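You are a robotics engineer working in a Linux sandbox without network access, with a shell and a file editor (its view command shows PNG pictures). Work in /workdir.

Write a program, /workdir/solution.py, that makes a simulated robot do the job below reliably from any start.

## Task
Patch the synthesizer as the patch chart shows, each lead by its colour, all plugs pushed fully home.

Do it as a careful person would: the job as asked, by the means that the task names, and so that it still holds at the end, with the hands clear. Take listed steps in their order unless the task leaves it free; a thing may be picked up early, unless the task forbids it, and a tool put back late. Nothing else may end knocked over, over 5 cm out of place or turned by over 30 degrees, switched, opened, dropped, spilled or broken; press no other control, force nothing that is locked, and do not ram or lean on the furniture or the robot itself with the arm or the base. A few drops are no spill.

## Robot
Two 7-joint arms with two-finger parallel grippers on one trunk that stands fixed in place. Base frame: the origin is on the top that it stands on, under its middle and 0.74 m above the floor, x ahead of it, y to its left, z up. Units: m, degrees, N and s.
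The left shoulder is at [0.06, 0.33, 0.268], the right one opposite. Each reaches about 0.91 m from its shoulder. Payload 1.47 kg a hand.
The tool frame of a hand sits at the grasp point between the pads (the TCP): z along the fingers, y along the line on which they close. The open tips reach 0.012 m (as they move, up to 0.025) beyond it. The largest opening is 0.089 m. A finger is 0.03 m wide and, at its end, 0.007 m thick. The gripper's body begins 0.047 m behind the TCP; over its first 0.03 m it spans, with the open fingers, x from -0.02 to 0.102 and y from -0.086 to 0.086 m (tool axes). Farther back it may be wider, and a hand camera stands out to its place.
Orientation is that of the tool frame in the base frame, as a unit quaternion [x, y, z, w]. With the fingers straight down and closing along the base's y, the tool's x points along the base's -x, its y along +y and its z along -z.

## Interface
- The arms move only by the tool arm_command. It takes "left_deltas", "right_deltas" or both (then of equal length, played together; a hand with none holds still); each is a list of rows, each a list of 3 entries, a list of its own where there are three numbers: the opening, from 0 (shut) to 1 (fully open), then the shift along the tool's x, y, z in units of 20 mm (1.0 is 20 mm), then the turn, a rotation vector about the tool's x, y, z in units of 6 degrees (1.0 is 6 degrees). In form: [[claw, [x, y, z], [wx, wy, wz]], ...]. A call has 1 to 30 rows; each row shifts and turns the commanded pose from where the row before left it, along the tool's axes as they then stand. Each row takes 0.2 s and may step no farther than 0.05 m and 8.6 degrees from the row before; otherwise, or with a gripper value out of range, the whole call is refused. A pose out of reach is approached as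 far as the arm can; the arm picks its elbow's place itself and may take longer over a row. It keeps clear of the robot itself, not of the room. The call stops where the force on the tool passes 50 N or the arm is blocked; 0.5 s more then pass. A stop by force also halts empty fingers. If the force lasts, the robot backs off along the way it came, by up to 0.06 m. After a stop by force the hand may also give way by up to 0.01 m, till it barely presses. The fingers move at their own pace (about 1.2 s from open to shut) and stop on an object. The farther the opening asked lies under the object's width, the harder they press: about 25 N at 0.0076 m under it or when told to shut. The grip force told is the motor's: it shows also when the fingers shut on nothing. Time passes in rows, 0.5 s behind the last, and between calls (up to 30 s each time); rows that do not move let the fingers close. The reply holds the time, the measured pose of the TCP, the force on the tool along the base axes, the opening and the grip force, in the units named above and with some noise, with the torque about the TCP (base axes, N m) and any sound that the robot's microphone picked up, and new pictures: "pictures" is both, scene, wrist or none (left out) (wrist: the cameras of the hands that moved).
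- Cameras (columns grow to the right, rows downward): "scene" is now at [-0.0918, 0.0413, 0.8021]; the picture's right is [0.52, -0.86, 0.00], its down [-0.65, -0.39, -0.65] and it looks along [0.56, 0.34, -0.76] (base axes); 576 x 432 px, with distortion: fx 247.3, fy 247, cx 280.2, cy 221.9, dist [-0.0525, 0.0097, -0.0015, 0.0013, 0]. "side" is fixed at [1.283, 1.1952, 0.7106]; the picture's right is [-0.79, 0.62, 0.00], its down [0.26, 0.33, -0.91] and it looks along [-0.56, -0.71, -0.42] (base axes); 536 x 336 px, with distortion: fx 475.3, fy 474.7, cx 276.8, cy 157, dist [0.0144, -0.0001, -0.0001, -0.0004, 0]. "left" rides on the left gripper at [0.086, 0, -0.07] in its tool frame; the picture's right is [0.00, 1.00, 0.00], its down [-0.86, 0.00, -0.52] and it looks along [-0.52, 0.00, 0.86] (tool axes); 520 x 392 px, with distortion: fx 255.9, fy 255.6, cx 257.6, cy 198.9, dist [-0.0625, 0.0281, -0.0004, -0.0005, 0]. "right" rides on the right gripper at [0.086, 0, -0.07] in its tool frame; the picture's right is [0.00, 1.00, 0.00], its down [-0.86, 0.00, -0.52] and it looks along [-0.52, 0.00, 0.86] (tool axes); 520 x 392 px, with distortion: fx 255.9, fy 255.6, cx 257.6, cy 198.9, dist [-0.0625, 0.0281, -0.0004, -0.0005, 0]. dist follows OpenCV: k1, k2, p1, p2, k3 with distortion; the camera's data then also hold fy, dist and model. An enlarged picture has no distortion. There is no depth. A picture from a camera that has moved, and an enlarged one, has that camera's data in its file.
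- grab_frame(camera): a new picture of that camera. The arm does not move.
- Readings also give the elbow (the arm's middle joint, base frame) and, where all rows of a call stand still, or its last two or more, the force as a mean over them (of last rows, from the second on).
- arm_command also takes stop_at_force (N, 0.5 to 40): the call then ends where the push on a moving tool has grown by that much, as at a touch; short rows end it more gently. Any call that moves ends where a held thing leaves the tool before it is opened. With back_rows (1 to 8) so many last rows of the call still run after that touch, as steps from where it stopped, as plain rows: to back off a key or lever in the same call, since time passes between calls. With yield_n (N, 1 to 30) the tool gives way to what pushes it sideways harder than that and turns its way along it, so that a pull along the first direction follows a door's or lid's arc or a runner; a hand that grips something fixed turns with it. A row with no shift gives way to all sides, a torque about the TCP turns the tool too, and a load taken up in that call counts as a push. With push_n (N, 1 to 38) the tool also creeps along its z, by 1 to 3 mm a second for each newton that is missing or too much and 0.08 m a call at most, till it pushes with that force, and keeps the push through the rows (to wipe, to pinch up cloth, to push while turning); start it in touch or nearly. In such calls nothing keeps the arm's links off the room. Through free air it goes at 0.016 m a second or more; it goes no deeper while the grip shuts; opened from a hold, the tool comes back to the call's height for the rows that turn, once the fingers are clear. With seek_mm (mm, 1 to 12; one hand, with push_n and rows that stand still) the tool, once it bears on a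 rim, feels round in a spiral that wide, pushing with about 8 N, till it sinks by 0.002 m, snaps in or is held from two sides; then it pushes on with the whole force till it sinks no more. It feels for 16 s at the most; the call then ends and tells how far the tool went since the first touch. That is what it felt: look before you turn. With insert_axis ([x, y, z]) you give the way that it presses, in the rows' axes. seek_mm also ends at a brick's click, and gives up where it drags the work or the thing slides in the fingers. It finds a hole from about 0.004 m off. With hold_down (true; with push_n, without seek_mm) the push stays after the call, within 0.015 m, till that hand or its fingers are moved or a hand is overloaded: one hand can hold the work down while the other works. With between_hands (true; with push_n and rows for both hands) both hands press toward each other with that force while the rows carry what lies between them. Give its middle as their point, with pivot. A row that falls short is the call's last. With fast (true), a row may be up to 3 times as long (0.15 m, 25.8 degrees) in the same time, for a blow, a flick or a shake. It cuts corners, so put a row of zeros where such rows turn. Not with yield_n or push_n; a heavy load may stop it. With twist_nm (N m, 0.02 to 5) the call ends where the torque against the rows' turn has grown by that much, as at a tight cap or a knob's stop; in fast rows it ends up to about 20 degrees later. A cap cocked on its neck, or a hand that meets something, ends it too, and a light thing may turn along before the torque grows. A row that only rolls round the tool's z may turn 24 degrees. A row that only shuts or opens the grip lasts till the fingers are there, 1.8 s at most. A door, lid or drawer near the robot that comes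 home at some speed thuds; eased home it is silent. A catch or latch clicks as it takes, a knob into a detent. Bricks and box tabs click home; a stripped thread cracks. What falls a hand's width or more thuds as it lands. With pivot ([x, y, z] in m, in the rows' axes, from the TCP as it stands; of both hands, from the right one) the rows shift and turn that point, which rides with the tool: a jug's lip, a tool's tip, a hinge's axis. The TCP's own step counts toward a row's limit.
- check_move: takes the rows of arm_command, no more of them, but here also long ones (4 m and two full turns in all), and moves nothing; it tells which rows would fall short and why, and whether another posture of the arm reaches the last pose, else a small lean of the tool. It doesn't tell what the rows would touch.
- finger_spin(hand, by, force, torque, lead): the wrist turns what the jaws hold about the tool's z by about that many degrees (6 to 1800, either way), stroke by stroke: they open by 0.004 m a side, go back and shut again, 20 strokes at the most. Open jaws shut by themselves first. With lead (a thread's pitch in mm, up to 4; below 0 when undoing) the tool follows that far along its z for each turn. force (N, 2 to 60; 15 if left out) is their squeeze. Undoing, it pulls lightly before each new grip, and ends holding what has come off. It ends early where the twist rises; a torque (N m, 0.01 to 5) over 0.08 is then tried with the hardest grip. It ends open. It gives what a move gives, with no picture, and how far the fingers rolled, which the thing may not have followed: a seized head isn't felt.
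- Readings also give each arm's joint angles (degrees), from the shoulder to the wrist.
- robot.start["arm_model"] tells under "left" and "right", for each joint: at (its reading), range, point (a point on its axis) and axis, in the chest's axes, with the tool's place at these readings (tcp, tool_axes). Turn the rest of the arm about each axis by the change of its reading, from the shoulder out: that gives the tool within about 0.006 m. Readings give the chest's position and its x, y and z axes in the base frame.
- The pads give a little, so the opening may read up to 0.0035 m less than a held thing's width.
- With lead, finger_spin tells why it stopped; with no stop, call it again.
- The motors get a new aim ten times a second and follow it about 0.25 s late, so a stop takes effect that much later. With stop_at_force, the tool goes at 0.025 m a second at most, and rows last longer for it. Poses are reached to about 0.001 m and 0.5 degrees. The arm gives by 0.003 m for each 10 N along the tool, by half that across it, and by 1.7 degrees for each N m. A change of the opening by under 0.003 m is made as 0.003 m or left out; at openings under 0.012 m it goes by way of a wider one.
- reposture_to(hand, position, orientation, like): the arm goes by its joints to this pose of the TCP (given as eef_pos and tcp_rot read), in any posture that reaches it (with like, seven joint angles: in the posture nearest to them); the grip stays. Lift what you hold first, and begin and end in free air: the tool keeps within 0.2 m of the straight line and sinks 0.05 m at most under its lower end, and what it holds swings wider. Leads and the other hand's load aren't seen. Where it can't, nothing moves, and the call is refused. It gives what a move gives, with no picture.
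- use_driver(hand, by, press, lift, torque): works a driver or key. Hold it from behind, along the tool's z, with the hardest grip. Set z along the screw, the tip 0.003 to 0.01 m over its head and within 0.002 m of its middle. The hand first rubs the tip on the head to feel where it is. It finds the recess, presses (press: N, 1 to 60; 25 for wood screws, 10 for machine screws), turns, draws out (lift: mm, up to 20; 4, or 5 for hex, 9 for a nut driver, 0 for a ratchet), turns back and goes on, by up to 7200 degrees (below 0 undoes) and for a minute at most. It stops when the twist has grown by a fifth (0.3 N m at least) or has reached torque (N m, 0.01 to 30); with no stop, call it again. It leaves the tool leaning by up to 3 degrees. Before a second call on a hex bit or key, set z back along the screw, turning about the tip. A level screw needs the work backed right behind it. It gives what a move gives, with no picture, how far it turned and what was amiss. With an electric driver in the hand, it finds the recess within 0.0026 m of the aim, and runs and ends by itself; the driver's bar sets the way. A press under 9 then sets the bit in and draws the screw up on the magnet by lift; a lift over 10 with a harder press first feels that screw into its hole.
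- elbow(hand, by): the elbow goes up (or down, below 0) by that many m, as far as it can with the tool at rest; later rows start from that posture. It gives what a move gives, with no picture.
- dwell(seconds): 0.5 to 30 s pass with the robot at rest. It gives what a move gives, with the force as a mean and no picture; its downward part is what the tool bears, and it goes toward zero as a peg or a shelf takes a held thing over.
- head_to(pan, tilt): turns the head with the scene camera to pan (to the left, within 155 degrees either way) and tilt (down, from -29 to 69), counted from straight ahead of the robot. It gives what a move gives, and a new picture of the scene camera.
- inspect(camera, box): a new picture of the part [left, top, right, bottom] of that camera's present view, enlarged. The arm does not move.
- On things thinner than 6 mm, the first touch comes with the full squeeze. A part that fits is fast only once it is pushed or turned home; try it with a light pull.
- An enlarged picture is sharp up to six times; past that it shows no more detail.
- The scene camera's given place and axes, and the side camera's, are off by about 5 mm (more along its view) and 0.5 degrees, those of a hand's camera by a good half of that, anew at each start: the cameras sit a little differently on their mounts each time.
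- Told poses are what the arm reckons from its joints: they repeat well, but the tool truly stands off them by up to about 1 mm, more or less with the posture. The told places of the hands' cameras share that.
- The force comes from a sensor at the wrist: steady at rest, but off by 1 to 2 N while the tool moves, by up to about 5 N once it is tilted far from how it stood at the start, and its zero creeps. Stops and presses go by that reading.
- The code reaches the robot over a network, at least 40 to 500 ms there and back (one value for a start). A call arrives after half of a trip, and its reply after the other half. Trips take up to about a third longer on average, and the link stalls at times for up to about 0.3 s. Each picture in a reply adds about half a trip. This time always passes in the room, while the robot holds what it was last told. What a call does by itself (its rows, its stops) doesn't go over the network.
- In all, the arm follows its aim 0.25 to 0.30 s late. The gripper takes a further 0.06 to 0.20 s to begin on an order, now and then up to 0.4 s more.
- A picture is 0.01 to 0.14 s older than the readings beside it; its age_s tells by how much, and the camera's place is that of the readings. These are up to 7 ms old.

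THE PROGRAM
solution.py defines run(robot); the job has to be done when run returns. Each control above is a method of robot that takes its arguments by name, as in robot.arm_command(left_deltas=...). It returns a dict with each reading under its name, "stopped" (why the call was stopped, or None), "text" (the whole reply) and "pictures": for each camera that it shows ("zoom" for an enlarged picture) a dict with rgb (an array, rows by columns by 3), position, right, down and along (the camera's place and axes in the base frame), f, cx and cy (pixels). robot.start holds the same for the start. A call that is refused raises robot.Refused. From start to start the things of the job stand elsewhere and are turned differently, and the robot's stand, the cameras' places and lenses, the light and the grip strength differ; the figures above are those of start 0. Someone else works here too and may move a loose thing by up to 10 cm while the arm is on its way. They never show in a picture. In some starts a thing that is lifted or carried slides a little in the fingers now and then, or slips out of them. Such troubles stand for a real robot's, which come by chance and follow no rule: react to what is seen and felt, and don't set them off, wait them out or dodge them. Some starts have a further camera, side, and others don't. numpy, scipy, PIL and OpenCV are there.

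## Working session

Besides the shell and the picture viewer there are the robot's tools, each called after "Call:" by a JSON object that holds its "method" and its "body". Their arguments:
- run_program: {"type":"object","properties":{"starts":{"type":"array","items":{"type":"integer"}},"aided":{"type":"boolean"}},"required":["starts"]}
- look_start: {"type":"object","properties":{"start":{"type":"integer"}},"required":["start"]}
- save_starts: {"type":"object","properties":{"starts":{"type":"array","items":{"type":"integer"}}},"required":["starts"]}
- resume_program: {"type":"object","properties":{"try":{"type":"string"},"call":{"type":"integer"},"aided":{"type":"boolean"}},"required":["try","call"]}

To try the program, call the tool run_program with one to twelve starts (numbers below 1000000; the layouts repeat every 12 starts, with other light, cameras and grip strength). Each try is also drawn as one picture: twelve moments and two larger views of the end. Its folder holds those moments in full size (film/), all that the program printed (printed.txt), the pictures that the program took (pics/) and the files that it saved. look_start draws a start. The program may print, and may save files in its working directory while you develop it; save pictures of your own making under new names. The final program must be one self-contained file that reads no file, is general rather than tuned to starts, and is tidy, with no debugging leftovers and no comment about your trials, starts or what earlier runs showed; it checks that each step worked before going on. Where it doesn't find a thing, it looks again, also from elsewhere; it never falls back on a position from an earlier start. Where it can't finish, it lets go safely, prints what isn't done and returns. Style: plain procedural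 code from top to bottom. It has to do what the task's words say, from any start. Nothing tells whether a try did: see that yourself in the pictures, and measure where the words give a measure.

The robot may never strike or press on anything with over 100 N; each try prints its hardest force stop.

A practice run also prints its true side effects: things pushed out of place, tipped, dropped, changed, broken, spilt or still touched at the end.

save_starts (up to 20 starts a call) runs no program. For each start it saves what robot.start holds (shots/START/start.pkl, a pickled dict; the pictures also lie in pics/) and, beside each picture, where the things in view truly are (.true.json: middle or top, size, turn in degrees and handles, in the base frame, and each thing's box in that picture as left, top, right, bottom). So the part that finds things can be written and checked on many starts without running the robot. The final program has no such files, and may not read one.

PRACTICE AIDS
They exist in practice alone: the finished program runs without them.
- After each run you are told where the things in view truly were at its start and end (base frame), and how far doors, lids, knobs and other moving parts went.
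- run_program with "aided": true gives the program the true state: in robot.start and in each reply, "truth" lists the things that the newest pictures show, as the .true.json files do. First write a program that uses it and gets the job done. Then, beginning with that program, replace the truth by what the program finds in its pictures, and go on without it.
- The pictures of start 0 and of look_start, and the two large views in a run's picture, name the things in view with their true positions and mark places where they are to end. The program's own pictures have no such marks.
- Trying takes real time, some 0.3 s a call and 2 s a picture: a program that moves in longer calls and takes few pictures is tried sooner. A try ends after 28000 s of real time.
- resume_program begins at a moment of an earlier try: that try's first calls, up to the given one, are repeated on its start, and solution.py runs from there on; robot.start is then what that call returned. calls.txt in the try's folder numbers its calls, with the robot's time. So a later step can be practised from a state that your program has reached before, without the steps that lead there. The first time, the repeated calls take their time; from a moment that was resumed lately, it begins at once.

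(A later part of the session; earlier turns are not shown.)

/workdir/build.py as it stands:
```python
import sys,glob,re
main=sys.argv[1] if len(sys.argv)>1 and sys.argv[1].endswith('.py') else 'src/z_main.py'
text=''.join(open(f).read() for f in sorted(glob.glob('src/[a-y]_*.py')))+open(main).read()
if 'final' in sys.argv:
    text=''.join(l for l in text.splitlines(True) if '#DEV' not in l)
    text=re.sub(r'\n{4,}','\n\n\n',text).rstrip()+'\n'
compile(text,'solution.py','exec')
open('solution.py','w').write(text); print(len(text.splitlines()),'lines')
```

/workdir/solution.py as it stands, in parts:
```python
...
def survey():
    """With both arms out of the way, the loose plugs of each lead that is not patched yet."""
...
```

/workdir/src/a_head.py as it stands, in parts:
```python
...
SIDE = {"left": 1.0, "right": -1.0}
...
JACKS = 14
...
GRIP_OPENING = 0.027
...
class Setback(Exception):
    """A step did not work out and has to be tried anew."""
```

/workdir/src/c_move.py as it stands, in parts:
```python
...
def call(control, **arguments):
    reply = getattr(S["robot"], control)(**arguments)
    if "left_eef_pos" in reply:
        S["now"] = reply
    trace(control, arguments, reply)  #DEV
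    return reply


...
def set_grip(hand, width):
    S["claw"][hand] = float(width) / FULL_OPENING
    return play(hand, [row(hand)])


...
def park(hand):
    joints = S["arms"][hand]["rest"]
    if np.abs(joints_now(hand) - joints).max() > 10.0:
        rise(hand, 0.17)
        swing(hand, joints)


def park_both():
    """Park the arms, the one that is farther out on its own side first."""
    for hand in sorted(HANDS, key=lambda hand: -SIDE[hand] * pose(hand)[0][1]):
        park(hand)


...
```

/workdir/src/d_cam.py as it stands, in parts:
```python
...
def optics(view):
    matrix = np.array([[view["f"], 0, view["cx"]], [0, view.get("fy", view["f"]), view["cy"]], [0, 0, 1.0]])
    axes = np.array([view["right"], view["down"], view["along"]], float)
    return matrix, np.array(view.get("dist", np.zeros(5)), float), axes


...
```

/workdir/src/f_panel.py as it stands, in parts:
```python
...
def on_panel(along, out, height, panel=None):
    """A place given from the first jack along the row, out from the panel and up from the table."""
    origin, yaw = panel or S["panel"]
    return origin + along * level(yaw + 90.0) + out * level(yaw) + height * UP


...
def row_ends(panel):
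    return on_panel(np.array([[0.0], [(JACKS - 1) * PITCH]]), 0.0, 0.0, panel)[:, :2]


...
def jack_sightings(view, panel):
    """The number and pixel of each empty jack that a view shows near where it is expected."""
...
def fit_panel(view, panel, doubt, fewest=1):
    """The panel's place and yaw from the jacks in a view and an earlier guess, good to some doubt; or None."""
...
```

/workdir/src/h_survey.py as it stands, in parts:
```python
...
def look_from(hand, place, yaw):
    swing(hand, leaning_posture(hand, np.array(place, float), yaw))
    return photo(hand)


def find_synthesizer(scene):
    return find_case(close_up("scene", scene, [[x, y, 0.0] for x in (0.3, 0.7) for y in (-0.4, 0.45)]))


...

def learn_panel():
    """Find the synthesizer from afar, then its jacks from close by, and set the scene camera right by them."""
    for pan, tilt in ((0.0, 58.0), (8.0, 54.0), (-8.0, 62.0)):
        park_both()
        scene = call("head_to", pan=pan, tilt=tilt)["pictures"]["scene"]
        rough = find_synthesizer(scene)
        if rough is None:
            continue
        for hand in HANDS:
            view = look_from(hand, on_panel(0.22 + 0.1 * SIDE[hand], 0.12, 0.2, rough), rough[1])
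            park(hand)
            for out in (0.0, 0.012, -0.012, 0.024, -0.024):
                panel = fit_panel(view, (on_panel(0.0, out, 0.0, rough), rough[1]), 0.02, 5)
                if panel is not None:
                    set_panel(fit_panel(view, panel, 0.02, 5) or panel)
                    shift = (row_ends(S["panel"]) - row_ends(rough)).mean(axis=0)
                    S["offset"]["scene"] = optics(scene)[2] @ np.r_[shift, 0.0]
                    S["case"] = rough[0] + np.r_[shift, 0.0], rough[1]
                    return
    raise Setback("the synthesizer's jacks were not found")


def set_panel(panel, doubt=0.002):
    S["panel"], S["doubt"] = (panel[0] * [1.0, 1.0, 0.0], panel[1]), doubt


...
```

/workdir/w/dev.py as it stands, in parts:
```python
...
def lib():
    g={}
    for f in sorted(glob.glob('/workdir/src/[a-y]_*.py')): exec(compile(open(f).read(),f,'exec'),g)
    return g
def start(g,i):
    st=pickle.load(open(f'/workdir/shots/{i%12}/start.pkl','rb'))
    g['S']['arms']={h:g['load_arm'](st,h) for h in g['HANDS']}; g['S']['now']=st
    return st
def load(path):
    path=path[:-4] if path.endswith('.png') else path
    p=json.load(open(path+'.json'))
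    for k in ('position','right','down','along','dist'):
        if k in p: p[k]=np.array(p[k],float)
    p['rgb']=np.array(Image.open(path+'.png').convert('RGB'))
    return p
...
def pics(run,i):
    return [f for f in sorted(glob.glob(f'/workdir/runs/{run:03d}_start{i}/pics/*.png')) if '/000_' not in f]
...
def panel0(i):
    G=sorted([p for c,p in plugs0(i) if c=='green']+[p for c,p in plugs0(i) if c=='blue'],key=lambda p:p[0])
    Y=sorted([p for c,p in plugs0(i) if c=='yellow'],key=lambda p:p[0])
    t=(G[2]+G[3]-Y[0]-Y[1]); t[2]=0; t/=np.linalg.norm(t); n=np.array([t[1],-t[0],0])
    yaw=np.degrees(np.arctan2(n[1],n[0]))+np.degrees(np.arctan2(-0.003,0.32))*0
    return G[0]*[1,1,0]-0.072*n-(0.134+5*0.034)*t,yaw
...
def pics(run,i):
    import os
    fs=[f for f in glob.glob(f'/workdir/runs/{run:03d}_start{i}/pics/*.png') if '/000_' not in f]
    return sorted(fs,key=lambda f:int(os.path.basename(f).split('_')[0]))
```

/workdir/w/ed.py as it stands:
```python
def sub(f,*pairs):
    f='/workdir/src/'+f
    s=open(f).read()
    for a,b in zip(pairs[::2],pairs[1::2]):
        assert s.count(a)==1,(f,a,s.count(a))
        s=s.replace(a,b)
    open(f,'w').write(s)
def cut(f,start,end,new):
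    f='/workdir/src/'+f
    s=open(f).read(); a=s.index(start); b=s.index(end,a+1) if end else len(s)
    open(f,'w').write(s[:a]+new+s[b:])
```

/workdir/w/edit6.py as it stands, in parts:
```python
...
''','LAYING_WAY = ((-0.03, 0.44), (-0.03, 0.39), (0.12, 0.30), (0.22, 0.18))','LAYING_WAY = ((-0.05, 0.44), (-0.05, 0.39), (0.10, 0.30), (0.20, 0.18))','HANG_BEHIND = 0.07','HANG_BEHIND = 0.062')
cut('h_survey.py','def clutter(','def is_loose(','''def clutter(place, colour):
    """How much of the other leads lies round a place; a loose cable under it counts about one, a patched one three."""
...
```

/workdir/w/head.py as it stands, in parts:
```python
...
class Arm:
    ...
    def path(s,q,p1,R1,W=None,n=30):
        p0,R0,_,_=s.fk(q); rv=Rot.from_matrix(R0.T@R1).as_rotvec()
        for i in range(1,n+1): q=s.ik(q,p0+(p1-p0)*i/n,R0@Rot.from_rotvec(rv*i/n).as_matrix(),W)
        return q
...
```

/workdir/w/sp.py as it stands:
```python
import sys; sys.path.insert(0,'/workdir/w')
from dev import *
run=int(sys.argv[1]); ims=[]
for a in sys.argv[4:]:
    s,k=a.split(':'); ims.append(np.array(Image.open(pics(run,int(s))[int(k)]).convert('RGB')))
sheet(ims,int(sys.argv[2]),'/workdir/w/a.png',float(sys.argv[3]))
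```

```bash
cd /workdir && cat > w/t60.py <<'E'
import sys; sys.path.insert(0,'w')
from dev import *
run,st=int(sys.argv[1]),int(sys.argv[2])
g=lib(); g['log']=lambda *a: print(*[np.round(v,4).tolist() if isinstance(v,(np.ndarray,float)) else v for v in a])
P=pics(run,st)
for i,f in enumerate(P[:16]): print(i,f.split('/')[-1], np.round(load(f)['position'],4))
print(panel0(st))
for k in (2,3):
    v=load(P[k]); print(v.keys())
E
python3 w/t60.py 35 31465; head -50 runs/035_start31465/calls.txt | cut -c1-160
```

```text
0 009_left.png [0.4702 0.1395 0.4793]
1 010_zoom.png [0.4704 0.1392 0.4796]
2 016_zoom.png [0.7257 0.36   0.2299]
3 021_zoom.png [ 0.7253 -0.3611  0.2295]
4 029_scene.png [-0.0892 -0.      0.7909]
5 030_zoom.png [-0.0892 -0.      0.7909]
6 032_left.png [0.6349 0.1031 0.2703]
7 035_scene.png [-0.0892 -0.      0.7909]
8 036_zoom.png [-0.0892 -0.      0.7909]
9 037_zoom.png [-0.0892 -0.      0.7909]
10 038_zoom.png [-0.0892 -0.      0.7909]
11 039_left.png [0.5073 0.4589 0.3698]
12 040_right.png [ 0.5053 -0.4598  0.3705]
13 045_left.png [0.5024 0.166  0.2179]
14 050_scene.png [-0.0892 -0.      0.7909]
15 051_zoom.png [-0.0892 -0.      0.7909]
(array([ 0.456 , -0.2157,  0.    ]), np.float64(4.481105748108879))
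dict_keys(['position', 'right', 'down', 'along', 'f', 'cx', 'cy', 'age_s', 'rgb'])
dict_keys(['position', 'right', 'down', 'along', 'f', 'cx', 'cy', 'age_s', 'rgb'])
1 1.8 s reposture_to
2 3.6 s reposture_to
3 5.4 s reposture_to
4 7.6 s reposture_to
5 9.8 s reposture_to
6 11.5 s reposture_to
7 11.6 s grab_frame
8 11.8 s inspect
9 13.8 s reposture_to
10 14.6 s arm_command
11 16.2 s reposture_to
12 18.6 s reposture_to
13 18.7 s inspect
14 19.6 s arm_command
15 21.2 s reposture_to
16 23.6 s reposture_to
17 23.7 s inspect
18 25.4 s arm_command
19 27.0 s reposture_to
20 28.7 s reposture_to
21 30.4 s arm_command
22 32.0 s reposture_to
23 33.5 s reposture_to
24 34.9 s head_to
25 35.0 s inspect
26 38.1 s reposture_to
27 38.2 s grab_frame
28 40.9 s reposture_to
29 41.1 s grab_frame
30 41.2 s inspect
31 41.8 s inspect
32 41.9 s inspect
33 42.1 s grab_frame
34 42.3 s grab_frame
35 48.1 s reposture_to
36 50.0 s reposture_to
37 51.9 s arm_command
38 52.0 s grab_frame
39 53.9 s arm_command
40 55.8 s reposture_to
41 57.9 s reposture_to
42 58.0 s grab_frame
43 58.2 s inspect
44 58.7 s inspect
45 58.9 s inspect
46 59.1 s grab_frame
47 59.2 s grab_frame
48 64.4 s reposture_to
49 66.5 s reposture_to
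50 67.4 s arm_command
```

```bash
cd /workdir && cat > w/t60.py <<'E'
import sys; sys.path.insert(0,'w')
from dev import *
run,st=int(sys.argv[1]),int(sys.argv[2])
g=lib(); g['log']=lambda *a: print(*[np.round(v,4).tolist() if isinstance(v,(np.ndarray,float)) else v for v in a])
S=g['S']; P=pics(run,st)
print('truth',panel0(st))
S['offset']={c:np.zeros(3) for c in ('left','right','scene')}; S['home']={}
for k,h in ((2,'left'),(3,'right')):
    v=load(P[k]); 
    # hand pose from camera
    R=g['tool_down'](0.0); p=v['position']-R@[0.086,0,-0.07]
    o=g['camera_offset'](v,p,R); print(h,o)
    if o is not None: S['offset'][h]=o
rough=g['find_case'](load(P[5])); print('rough',rough)
view=g['mounted']('left',load(P[6]))
for out in (0.0, 0.012, -0.012, 0.024, -0.024):
    panel = g['fit_panel'](view, (g['on_panel'](0.0, out, 0.0, rough), rough[1]), 0.02, 5)
    print(out,panel)
    if panel is not None:
        print(g['fit_panel'](view, panel, 0.02, 5)); break
E
python3 w/t60.py 35 31465; python3 w/sp.py 35 2 1.0 31465:5 31465:6 31465:2 31465:13
```

```text
truth (array([ 0.456 , -0.2157,  0.    ]), np.float64(4.481105748108879))
finger 0.8587
finger 0.9365
left [-0.0004 -0.0012 -0.0009]
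finger 0.8956
finger 0.8734
right [ 0.0008  0.0006 -0.0002]
case [14.0, 13.0, 5.0, -0.236, 0.017]
rough (array([ 0.4575, -0.2336,  0.    ]), 5.0)
panel [0.4573, -0.2494, -0.0006, 4.1223] [(1, -0.8, -0.0), (2, 0.1, -0.0), (10, 0.7, 0.2), (11, 0.0, -0.0), (12, 0.0, -0.0), (13, -0.1, -0.0)]
0.0 (array([ 0.4573, -0.2494, -0.0006]), 4.122300628278963)
panel [0.4578, -0.2496, -0.0001, 4.1247] [(1, -0.0, -0.0), (2, -0.1, -0.0), (3, 0.1, -0.0), (4, 0.0, -0.0), (5, -0.0, -0.0), (7, 0.1, 0.0), (8, 0.0, 0.0), (9, -0.1, 0.0), (10, -0.1, 0.0), (11, 0.1, 0.0), (12, 0.0, 0.0), (13, -0.1, 0.0)]
(array([ 0.4578, -0.2496, -0.0001]), 4.124742330162633)
```

View /workdir/w/a.png

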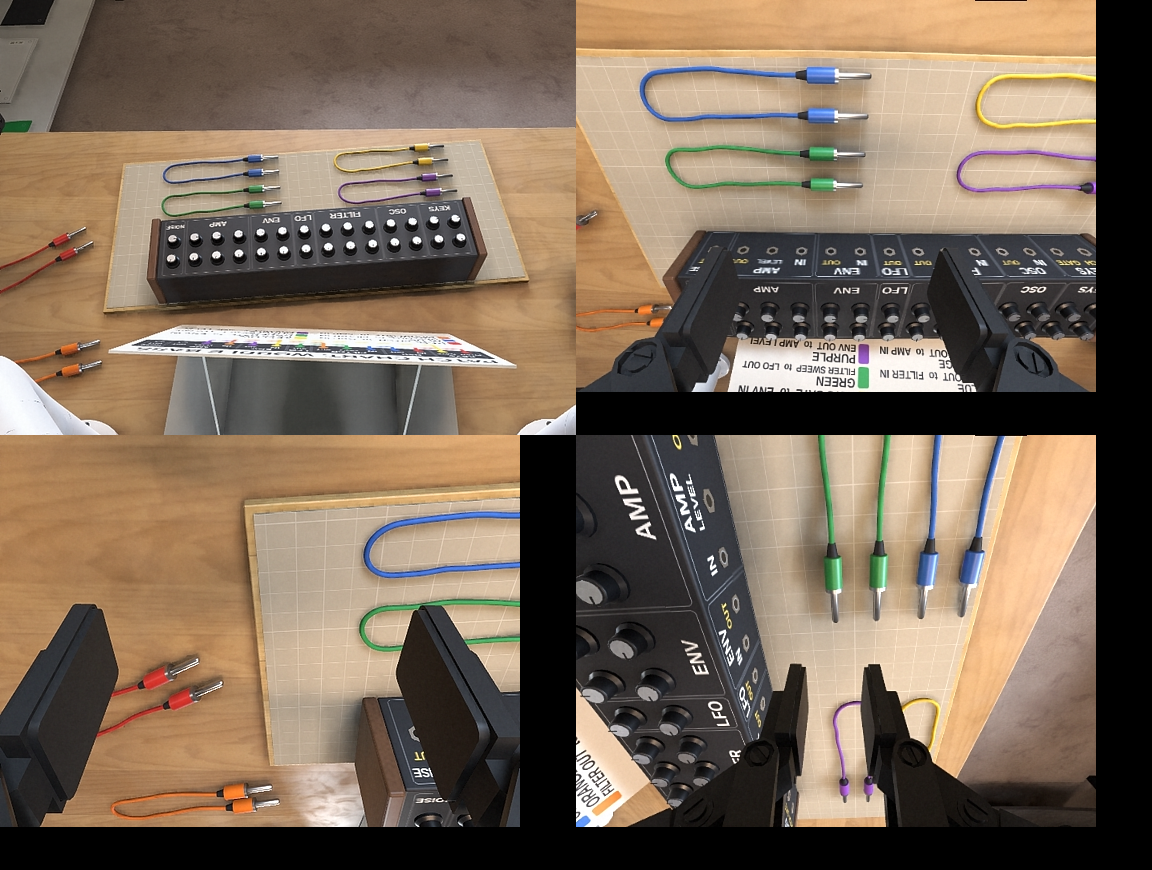

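```bash
cd /workdir && cat src/c_move.py
```

```text
# ---------------------------------------------------------------- moving

def call(control, **arguments):
    reply = getattr(S["robot"], control)(**arguments)
    if "left_eef_pos" in reply:
        S["now"] = reply
    trace(control, arguments, reply)  #DEV
    return reply


def pose(hand):
    return (np.array(S["now"][hand + "_eef_pos"]),
            Rotation.from_quat(S["now"][hand + "_tcp_rot"]).as_matrix())


def joints_now(hand):
    return np.array(S["now"][hand + "_joint angles"])


def force(hand):
    return np.array(S["now"][hand + "_contact_force"])


def torque(hand):
    return np.array(S["now"][hand + "_wrist_torque"])


def grip_width(hand):
    return S["now"][hand + "_grip_width"]


def row(hand, shift=STILL, spin=STILL):
    """One row from a shift in metres and a turn in degrees, both in the tool's axes."""
    return [S["claw"][hand], [float(v) / 0.02 for v in shift], [float(v) / 6.0 for v in spin]]


def play(hand, rows, **options):
    for first in range(0, len(rows), 30):
        reply = call("arm_command", **{hand + "_deltas": rows[first:first + 30]}, **options)
        if reply["stopped"]:
            break
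    return reply


def set_grip(hand, width):
    S["claw"][hand] = float(width) / FULL_OPENING
    return play(hand, [row(hand)])


def glide(hand, p, R=None, step=0.04, **options):
    """Move the tool along a straight line."""
    here, now = pose(hand)
    vector = np.zeros(3) if R is None else turn_between(now, R)
    count = int(1 + max(np.linalg.norm(p - here) / step, np.linalg.norm(vector) / 8.0))
    rows = []
    for _ in range(count):
        rows.append(row(hand, now.T @ (p - here) / count, vector / count))
        now = now @ turn(vector / count)
    return play(hand, rows, **options)


def line_up(hand, p, R):
    """Move to a pose close by and take out what is left of the error."""
    glide(hand, p, R, step=0.01)
    for _ in range(2):
        miss = pose(hand)[0] - p
        if np.linalg.norm(miss) > 0.0007:
            glide(hand, p + 0.35 * miss, R)


def rise(hand, height):
    here = pose(hand)[0]
    if here[2] < height - 0.005:
        glide(hand, np.array([here[0], here[1], height]))


def stride(hand, joints, halvings=3):
    """Go straight to a posture by the joints, in halves if the whole way is refused."""
    p, R = forward(hand, joints)[:2]
    try:
        call("reposture_to", hand=hand, position=[float(v) for v in p],
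             orientation=[float(v) for v in Rotation.from_matrix(R).as_quat()], like=[float(v) for v in joints])
    except S["robot"].Refused as refusal:
        log("REFUSED", halvings)  #DEV
        if not halvings:
            raise Setback(f"the {hand} arm finds no way: {refusal}")
        stride(hand, (joints_now(hand) + joints) / 2, halvings - 1)
        stride(hand, joints, halvings - 1)
    if np.linalg.norm(pose(hand)[0] - p) > 0.01:
        raise Setback(f"the {hand} arm did not get there")


def swing(hand, joints):
    """Go to a posture by a clear route; both ends have to be in free air."""
    stations = None if joints is None else route(hand, joints)
    if stations is None:
        raise Setback(f"a place is out of the {hand} arm's reach")
    for end in stations:
        start = joints_now(hand)
        count = int(1 + np.abs(end - start).max() / 70.0)
        for share in np.arange(1, count + 1) / count:
            stride(hand, start + (end - start) * share)


def go(hand, p, R):
    swing(hand, best_posture(hand, p, R))


def park(hand):
    joints = S["arms"][hand]["rest"]
    if np.abs(joints_now(hand) - joints).max() > 10.0:
        rise(hand, 0.17)
        swing(hand, joints)


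def park_both():
    """Park the arms, the one that is farther out on its own side first."""
    for hand in sorted(HANDS, key=lambda hand: -SIDE[hand] * pose(hand)[0][1]):
        park(hand)


def wake(robot):
    S.clear()
    S.update(robot=robot, now=robot.start, claw={hand: 1.0 for hand in HANDS}, home={}, unsure={}, tried=[],
             missed=[], held=None, brace=None, goes=dict.fromkeys(COLOURS, 0),
             offset={camera: np.zeros(3) for camera in HANDS + ("scene",)},
             arms={hand: load_arm(robot.start, hand) for hand in HANDS})
    for hand in HANDS:
        place = np.array([0.42, 0.46 * SIDE[hand], 0.30])
        S["arms"][hand]["rest"] = next(postures(hand, place, tool_down(0.0)))
```

```bash
cd /workdir && cat > w/t61.py <<'E'
import sys,os,re; sys.path.insert(0,'w')
from dev import *
g=lib(); g['log']=lambda *a: None
S=g['S']
for d in sorted(glob.glob('runs/0[23]*_start*')):
    run,st=int(d[5:8]),int(d.split('start')[1])
    if run not in (27,35) and run<20: continue
    P=pics(run,st)
    if len(P)<8 or not P[4].endswith('scene.png') or not P[5].endswith('zoom.png') or not P[6].endswith('left.png'): continue
    S['offset']={c:np.zeros(3) for c in ('left','right','scene')}; S['home']={}
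    rough=g['find_case'](load(P[5])); t=panel0(st)
    if rough is None: print(run,st,None); continue
    print(run,st,np.round((rough[0]-t[0])*1e3,1), round(rough[1]-t[1],1))
E
python3 w/t61.py
```

```text
21 109 [-0.4  7.7  0. ] -0.5
21 115 [ 0.8 -5.7  0. ] -0.8
21 117 [-1.2  0.8  0. ] 0.3
21 119 [ 7.9 -5.2  0. ] 0.2
21 128 [11.6  4.6  0. ] 0.8
21 132 [8.4 2.  0. ] -0.1
23 109 [-0.4  7.7  0. ] -0.5
23 115 [ 0.8 -5.7  0. ] -0.8
23 128 [11.6  4.6  0. ] 0.8
23 132 [8.4 2.  0. ] -0.1
26 115 [ 0.8 -5.7  0. ] -0.8
26 117 [-1.2  0.8  0. ] 0.3
26 128 [11.6  4.6  0. ] 0.8
26 132 [8.4 2.  0. ] -0.1
27 10878 [ 4.1 -3.3  0. ] -0.5
27 12091 [-1.1  0.8  0. ] 0.2
27 13304 [-2.  -3.8  0. ] -0.2
27 14517 [4.8 0.6 0. ] 0.3
27 15730 [0.6 2.7 0. ] -0.6
27 16943 [ 5.9 -3.2  0. ] 0.2
27 3600 [-13.7  -2.7   0. ] -1.1
27 4813 [10.2  0.4  0. ] -0.5
27 6026 [6.1 1.5 0. ] -0.2
27 7239 [-7.   0.1  0. ] -0.8
27 8452 [7.1 1.4 0. ] 0.7
27 9665 [0.7 6.2 0. ] 0.3
35 108836 [12.  -1.8  0. ] -0.2
35 119889 [ 0.4 -9.3  0. ] 0.3
35 130942 [-5.6 -3.1  0. ] -0.6
35 141995 [-0.1 -7.2  0. ] 0.2
35 20412 [16.6  3.   0. ] 0.9
35 31465 [  1.5 -17.9   0. ] 0.5
35 42518 [2.2 0.1 0. ] 0.8
35 53571 [11.   1.6  0. ] 0.2
35 64624 [13.2 -0.3  0. ] 0.7
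35 75677 [14.6 -2.1  0. ] 0.3
35 86730 [2.1 6.7 0. ] -0.5
35 97783 [2.9 0.8 0. ] 0.2
```

```bash
cd /workdir && python3 - <<'E'
import sys; sys.path.insert(0,'w')
from ed import sub,cut
cut('h_survey.py','def learn_panel():','def set_panel(','''def find_jacks(rough):
    """The panel's place from close by, once the jacks at both ends of the row have been seen; or None."""
    views = []
    guesses = [(on_panel(along, out, 0.0, rough), rough[1])
               for along in (0.0, 0.012) for out in (0.0, 0.012, -0.012, 0.024, -0.024)]
    for hand, aside in (("left", 0.1), ("right", 0.1), ("left", 0.14), ("right", 0.14)):
        set_grip(hand, GRIP_OPENING)
        view = look_from(hand, on_panel(0.22 + aside * SIDE[hand], 0.12, 0.2, rough), rough[1])
        views.append(view)
        park(hand)
        panel = next(filter(None, (fit_panel(view, guess, 0.02, 5) for guess in guesses)), None)
        if panel is not None:
            panel = fit_panel(view, panel, 0.02, 5) or panel
            log("ENDS", [list(jack_sightings(other, panel)) for other in views])  #DEV
            if {0, JACKS - 1} <= {jack for other in views for jack in jack_sightings(other, panel)}:
                return panel
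            guesses.insert(0, panel)
    return None


def learn_panel():
    """Find the synthesizer from afar, then its jacks from close by, and set the scene camera right by them."""
    for pan, tilt in ((0.0, 58.0), (8.0, 54.0), (-8.0, 62.0)):
        park_both()
        scene = call("head_to", pan=pan, tilt=tilt)["pictures"]["scene"]
        rough = find_synthesizer(scene)
        panel = rough and find_jacks(rough)
        if panel is not None:
            set_panel(panel)
            shift = np.r_[(row_ends(panel) - row_ends(rough)).mean(axis=0), 0.0]
            S["offset"]["scene"] = S["offset"]["scene"] + optics(scene)[2] @ shift
            S["case"] = rough[0] + shift, rough[1]
            return
    raise Setback("the synthesizer's jacks were not found")


''')
E
sed -n '/^def find_jacks/,/^def sight_panel/p' src/h_survey.py; cat w/mk.py; cat w/ev.sh
```

```text
def find_jacks(rough):
    """The panel's place from close by, once the jacks at both ends of the row have been seen; or None."""
    views = []
    guesses = [(on_panel(along, out, 0.0, rough), rough[1])
               for along in (0.0, 0.012) for out in (0.0, 0.012, -0.012, 0.024, -0.024)]
    for hand, aside in (("left", 0.1), ("right", 0.1), ("left", 0.14), ("right", 0.14)):
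        set_grip(hand, GRIP_OPENING)
        view = look_from(hand, on_panel(0.22 + aside * SIDE[hand], 0.12, 0.2, rough), rough[1])
        views.append(view)
        park(hand)
        panel = next(filter(None, (fit_panel(view, guess, 0.02, 5) for guess in guesses)), None)
        if panel is not None:
            panel = fit_panel(view, panel, 0.02, 5) or panel
            log("ENDS", [list(jack_sightings(other, panel)) for other in views])  #DEV
            if {0, JACKS - 1} <= {jack for other in views for jack in jack_sightings(other, panel)}:
                return panel
            guesses.insert(0, panel)
    return None


def learn_panel():
    """Find the synthesizer from afar, then its jacks from close by, and set the scene camera right by them."""
    for pan, tilt in ((0.0, 58.0), (8.0, 54.0), (-8.0, 62.0)):
        park_both()
        scene = call("head_to", pan=pan, tilt=tilt)["pictures"]["scene"]
        rough = find_synthesizer(scene)
        panel = rough and find_jacks(rough)
        if panel is not None:
            set_panel(panel)
            shift = np.r_[(row_ends(panel) - row_ends(rough)).mean(axis=0), 0.0]
            S["offset"]["scene"] = S["offset"]["scene"] + optics(scene)[2] @ shift
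            S["case"] = rough[0] + shift, rough[1]
            return
    raise Setback("the synthesizer's jacks were not found")


def set_panel(panel, doubt=0.002):
    S["panel"], S["doubt"] = (panel[0] * [1.0, 1.0, 0.0], panel[1]), doubt


def sight_panel(hand):
"""python3 w/mk.py [inj SEED P_SLIP P_TOW] [resume RUN START CALL] [loops N]"""
import sys,subprocess,base64
a=sys.argv[1:]; subprocess.run(['python3','build.py']); s=open('solution.py').read()
if 'inj' in a:
    i=a.index('inj'); s+='\nSEED, P_SLIP, P_TOW = %s, %s, %s\n'%tuple(a[i+1:i+4])+open('w/inj.py').read()
if 'resume' in a:
    i=a.index('resume'); b=base64.b64encode(open(f'runs/{int(a[i+1]):03d}_start{a[i+2]}/state_{a[i+3]}.pkl','rb').read())
    s+='\nimport pickle, base64\nRESUME = pickle.loads(base64.b64decode(%r))\n'%b
if 'loops' in a: s=s.replace('for _ in range(50):','for _ in range(%s):'%a[a.index('loops')+1])
compile(s,'s','exec'); open('solution.py','w').write(s)
grep -E "JOB|SETBACK|INJECT|PUSHED|TOW|cable|STATE|MAP|SHOULDER|SYNTH" runs/$1_start$2/log.txt | grep -v "#" | sed -E 's/\(0.0, False\)//; s/([0-9]\.[0-9]{3})[0-9]+/\1/g' | cut -c1-${3:-170} | awk '/STATE/{s=$3; next}{print (s?"["s"] ":"") $0; s=""}'
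```

```bash
cd /workdir && cat runs/035_start75677/printed.txt runs/035_start97783/printed.txt; python3 - <<'E'
import sys; sys.path.insert(0,'w')
from dev import *
for st in (75677,97783):
    P=pics(35,st); print(st,len(P),' '.join('%d:%s'%(i,f.split('/')[-1][:-4]) for i,f in enumerate(P)))
E
```

```text
Setback: jack 12 is not seen.
All leads are patched and every plug is home.
Setback: the fingers do not get down to the green plug.
Setback: the fingers do not get down to the green plug.
All leads are patched and every plug is home.
75677 236 0:010_left 1:011_zoom 2:018_zoom 3:023_zoom 4:032_scene 5:033_zoom 6:035_left 7:038_scene 8:039_zoom 9:040_zoom 10:041_zoom 11:042_left 12:043_right 13:048_left 14:049_zoom 15:052_left 16:053_zoom 17:060_zoom 18:075_left 19:078_left 20:079_zoom 21:138_left 22:139_zoom 23:145_scene 24:146_zoom 25:147_zoom 26:148_zoom 27:149_left 28:150_right 29:153_left 30:155_zoom 31:157_left 32:158_zoom 33:163_zoom 34:168_left 35:170_left 36:171_zoom 37:234_left 38:235_zoom 39:241_scene 40:242_zoom 41:243_zoom 42:244_zoom 43:245_left 44:246_right 45:250_left 46:251_zoom 47:253_left 48:255_zoom 49:259_zoom 50:273_left 51:275_left 52:276_zoom 53:337_left 54:338_zoom 55:344_scene 56:345_zoom 57:346_zoom 58:347_zoom 59:348_left 60:349_right 61:353_left 62:354_zoom 63:356_left 64:357_zoom 65:363_zoom 66:368_left 67:370_left 68:371_zoom 69:425_left 70:426_zoom 71:431_scene 72:432_zoom 73:433_zoom 74:434_zoom 75:435_left 76:436_right 77:440_left 78:441_zoom 79:443_left 80:444_zoom 81:449_zoom 82:461_left 83:463_left 84:464_zoom 85:512_left 86:513_zoom 87:517_scene 88:518_zoom 89:519_zoom 90:520_zoom 91:521_left 92:522_right 93:526_left 94:527_zoom 95:529_left 96:530_zoom 97:534_zoom 98:538_left 99:541_left 100:551_scene 101:552_zoom 102:553_zoom 103:554_zoom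 104:555_left 105:556_right 106:559_left 107:560_zoom 108:562_left 109:563_zoom 110:567_zoom 111:571_left 112:573_left 113:574_zoom 114:630_left 115:631_zoom 116:636_scene 117:637_zoom 118:638_zoom 119:639_zoom 120:640_left 121:641_right 122:645_right 123:646_zoom 124:648_right 125:649_zoom 126:655_zoom 127:667_right 128:669_right 129:670_zoom 130:725_right 131:726_zoom 132:733_scene 133:734_zoom 134:735_zoom 135:736_zoom 136:737_left 137:738_right 138:741_right 139:742_zoom 140:744_right 141:745_zoom 142:750_zoom 143:754_right 144:756_right 145:757_zoom 146:814_right 147:815_zoom 148:821_scene 149:822_zoom 150:823_zoom 151:824_zoom 152:825_left 153:826_right 154:830_left 155:831_zoom 156:833_left 157:834_zoom 158:838_zoom 159:855_left 160:857_left 161:858_zoom 162:914_left 163:915_zoom 164:920_scene 165:921_zoom 166:922_zoom 167:923_zoom 168:924_left 169:925_right 170:929_left 171:930_zoom 172:932_left 173:933_zoom 174:938_zoom 175:942_left 176:944_left 177:945_zoom 178:996_left 179:997_zoom 180:1002_scene 181:1003_zoom 182:1004_zoom 183:1005_zoom 184:1006_left 185:1007_right 186:1010_left 187:1011_zoom 188:1013_left 189:1014_zoom 190:1018_zoom 191:1032_left 192:1034_left 193:1035_zoom 194:1085_left 195:1086_zoom 196:1091_scene 197:1092_zoom 198:1093_zoom 199:1094_zoom 200:1095_left 201:1096_right 202:1100_right 203:1101_zoom 204:1103_right 205:1104_zoom 206:1108_zoom 207:1112_right 208:1114_right 209:1115_zoom 210:1168_right 211:1169_zoom 212:1174_right 213:1175_zoom 214:1178_right 215:1179_zoom 216:1182_right 217:1183_zoom 218:1186_right 219:1187_zoom 220:1192_left 221:1193_zoom 222:1196_left 223:1197_zoom 224:1200_left 225:1201_zoom 226:1204_left 227:1205_zoom 228:1208_left 229:1209_zoom 230:1212_left 231:1213_zoom 232:1216_left 233:1217_zoom 234:1220_left 235:1221_zoom
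97783 254 0:010_left 1:011_zoom 2:017_zoom 3:023_zoom 4:032_scene 5:033_zoom 6:035_left 7:038_scene 8:039_zoom 9:040_zoom 10:041_zoom 11:042_left 12:043_right 13:048_left 14:050_zoom 15:052_left 16:053_zoom 17:059_zoom 18:074_left 19:077_left 20:078_zoom 21:145_left 22:146_zoom 23:152_scene 24:153_zoom 25:154_zoom 26:155_zoom 27:156_left 28:157_right 29:162_left 30:163_zoom 31:165_left 32:166_zoom 33:174_scene 34:175_zoom 35:176_zoom 36:177_zoom 37:178_left 38:179_right 39:184_right 40:185_zoom 41:187_right 42:188_zoom 43:196_scene 44:197_zoom 45:198_zoom 46:199_zoom 47:200_left 48:201_right 49:204_left 50:207_left 51:209_left 52:211_left 53:214_left 54:235_scene 55:236_zoom 56:237_zoom 57:238_zoom 58:239_left 59:240_right 60:244_right 61:245_zoom 62:248_right 63:249_zoom 64:255_zoom 65:260_right 66:262_right 67:263_zoom 68:313_right 69:314_zoom 70:321_scene 71:322_zoom 72:323_zoom 73:324_zoom 74:325_left 75:326_right 76:330_left 77:331_zoom 78:333_left 79:334_zoom 80:339_zoom 81:351_left 82:353_left 83:354_zoom 84:419_left 85:420_zoom 86:426_scene 87:427_zoom 88:428_zoom 89:429_zoom 90:430_left 91:431_right 92:434_left 93:435_zoom 94:437_left 95:438_zoom 96:442_zoom 97:448_left 98:450_left 99:451_zoom 100:508_left 101:509_zoom 102:514_scene 103:515_zoom 104:516_zoom 105:517_zoom 106:518_left 107:519_right 108:523_right 109:524_zoom 110:526_right 111:527_zoom 112:533_zoom 113:545_right 114:547_right 115:548_zoom 116:604_right 117:605_zoom 118:610_scene 119:611_zoom 120:612_zoom 121:613_zoom 122:614_left 123:615_right 124:619_left 125:620_zoom 126:622_left 127:623_zoom 128:628_zoom 129:632_left 130:634_left 131:635_zoom 132:683_left 133:684_zoom 134:689_scene 135:690_zoom 136:691_zoom 137:692_zoom 138:693_left 139:694_right 140:698_right 141:699_zoom 142:701_right 143:702_zoom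 144:707_zoom 145:719_right 146:721_right 147:722_zoom 148:774_right 149:775_zoom 150:782_scene 151:783_zoom 152:784_zoom 153:785_zoom 154:786_left 155:787_right 156:790_right 157:791_zoom 158:793_right 159:794_zoom 160:798_zoom 161:802_right 162:804_right 163:805_zoom 164:856_right 165:857_zoom 166:862_scene 167:863_zoom 168:864_zoom 169:865_zoom 170:866_left 171:867_right 172:871_left 173:872_zoom 174:874_left 175:875_zoom 176:879_zoom 177:891_left 178:893_left 179:894_zoom 180:954_left 181:955_zoom 182:962_scene 183:963_zoom 184:964_zoom 185:965_zoom 186:966_left 187:967_right 188:970_left 189:971_zoom 190:973_left 191:974_zoom 192:979_zoom 193:983_left 194:985_left 195:986_zoom 196:1038_left 197:1039_zoom 198:1043_scene 199:1044_zoom 200:1045_zoom 201:1046_zoom 202:1047_left 203:1048_right 204:1052_left 205:1053_zoom 206:1055_left 207:1056_zoom 208:1060_zoom 209:1073_left 210:1075_left 211:1076_zoom 212:1139_left 213:1140_zoom 214:1145_scene 215:1146_zoom 216:1147_zoom 217:1148_zoom 218:1149_left 219:1150_right 220:1154_right 221:1155_zoom 222:1157_right 223:1158_zoom 224:1162_zoom 225:1166_right 226:1168_right 227:1169_zoom 228:1219_right 229:1220_zoom 230:1225_right 231:1226_zoom 232:1229_right 233:1230_zoom 234:1233_right 235:1234_zoom 236:1237_right 237:1238_zoom 238:1241_right 239:1242_zoom 240:1245_right 241:1246_zoom 242:1249_right 243:1250_zoom 244:1255_left 245:1256_zoom 246:1259_left 247:1260_zoom 248:1263_left 249:1264_zoom 250:1267_left 251:1268_zoom 252:1271_left 253:1272_zoom
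```

```bash
cd /workdir && python3 w/sp.py 35 3 0.9 75677:98 75677:99 75677:112 97783:29 97783:31 97783:32 97783:35 97783:41 97783:42
```

```text
(no output)
```

View /workdir/w/a.png

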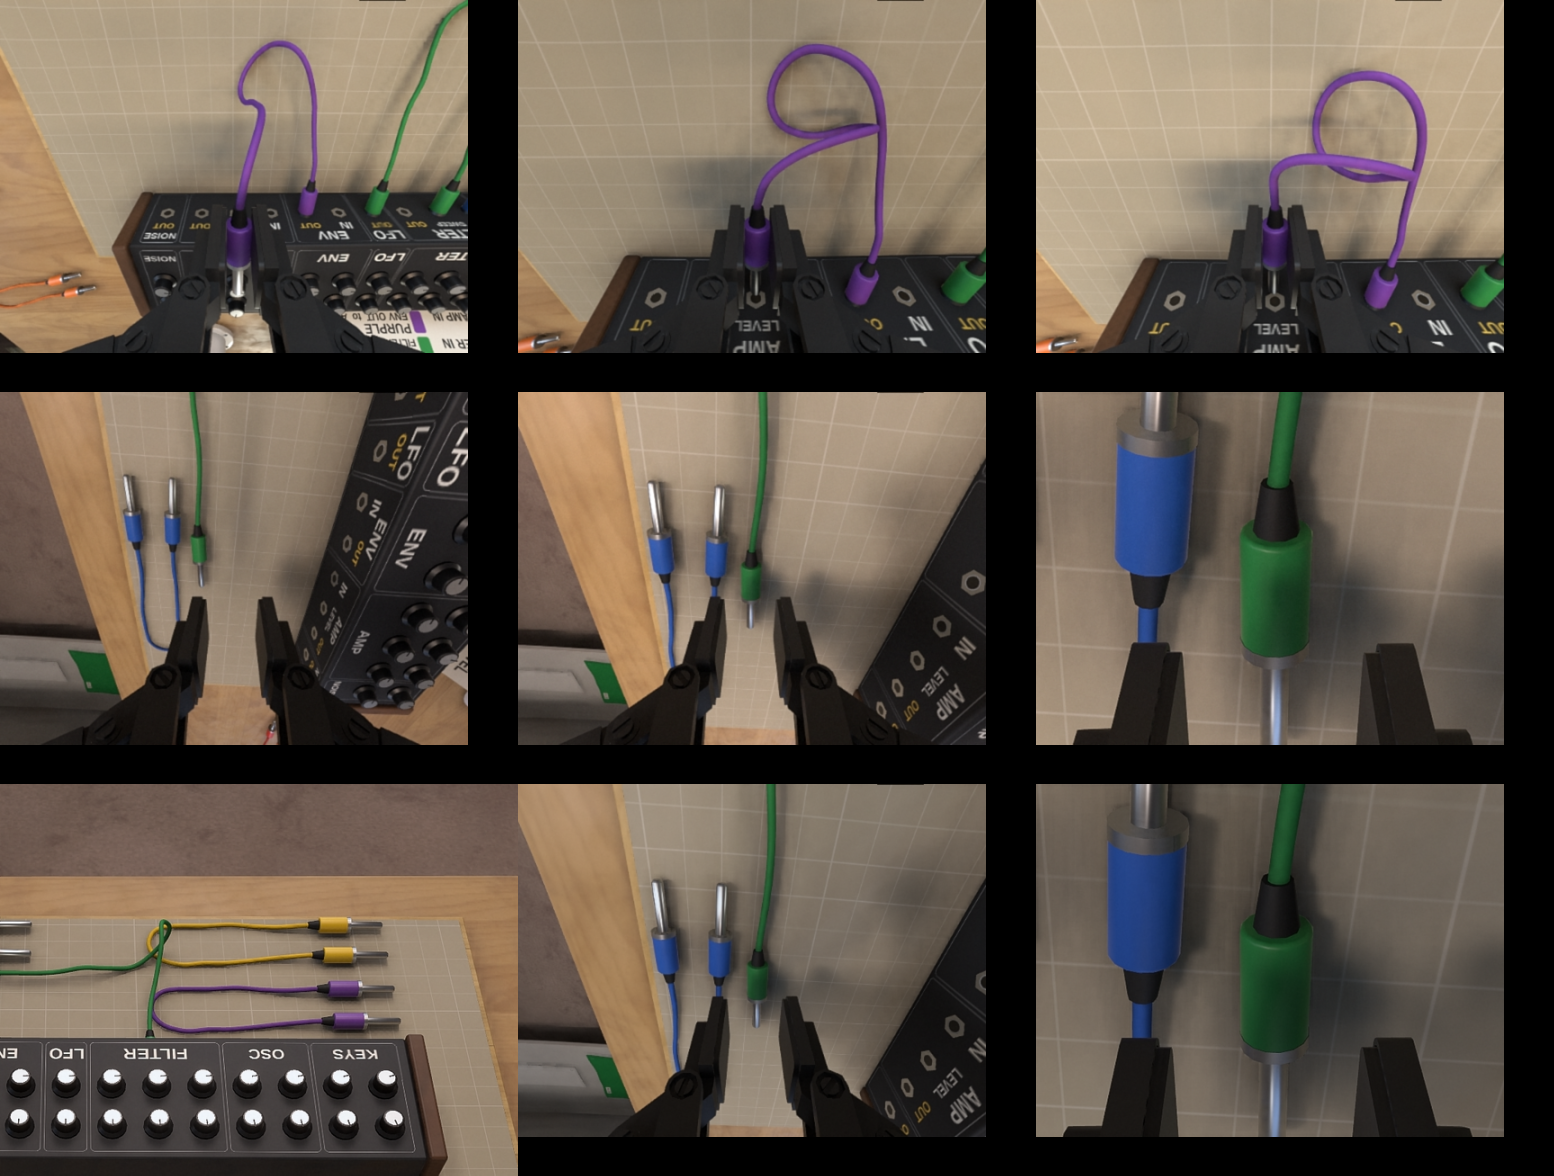

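```bash
cd /workdir && python3 w/mk.py loops 0 && cat >> solution.py <<'E'

_wake = wake
def wake(robot):
    _wake(robot)
    import zlib
    rng = np.random.default_rng(zlib.crc32(np.ascontiguousarray(robot.start["pictures"]["scene"]["rgb"]).tobytes()))
    if abs(robot.start["pictures"]["scene"]["f"]) > 0:
        e = np.array([rng.uniform(-0.012, 0.012), rng.choice([-1, 1]) * rng.uniform(0.012, 0.026), 0.0])
        S["offset"]["scene"] = np.array([[0, -1, 0], [-0.848, 0, -0.53], [0.53, 0, -0.848]]) @ e
        log("INJECT", e)
_lp = learn_panel
def learn_panel():
    _lp()
    log("RESULT", S["panel"][0], S["panel"][1], S["offset"]["scene"])
    survey()
E
python3 -c "compile(open('/workdir/solution.py').read(),'s','exec')"
```

```text
1764 lines
```

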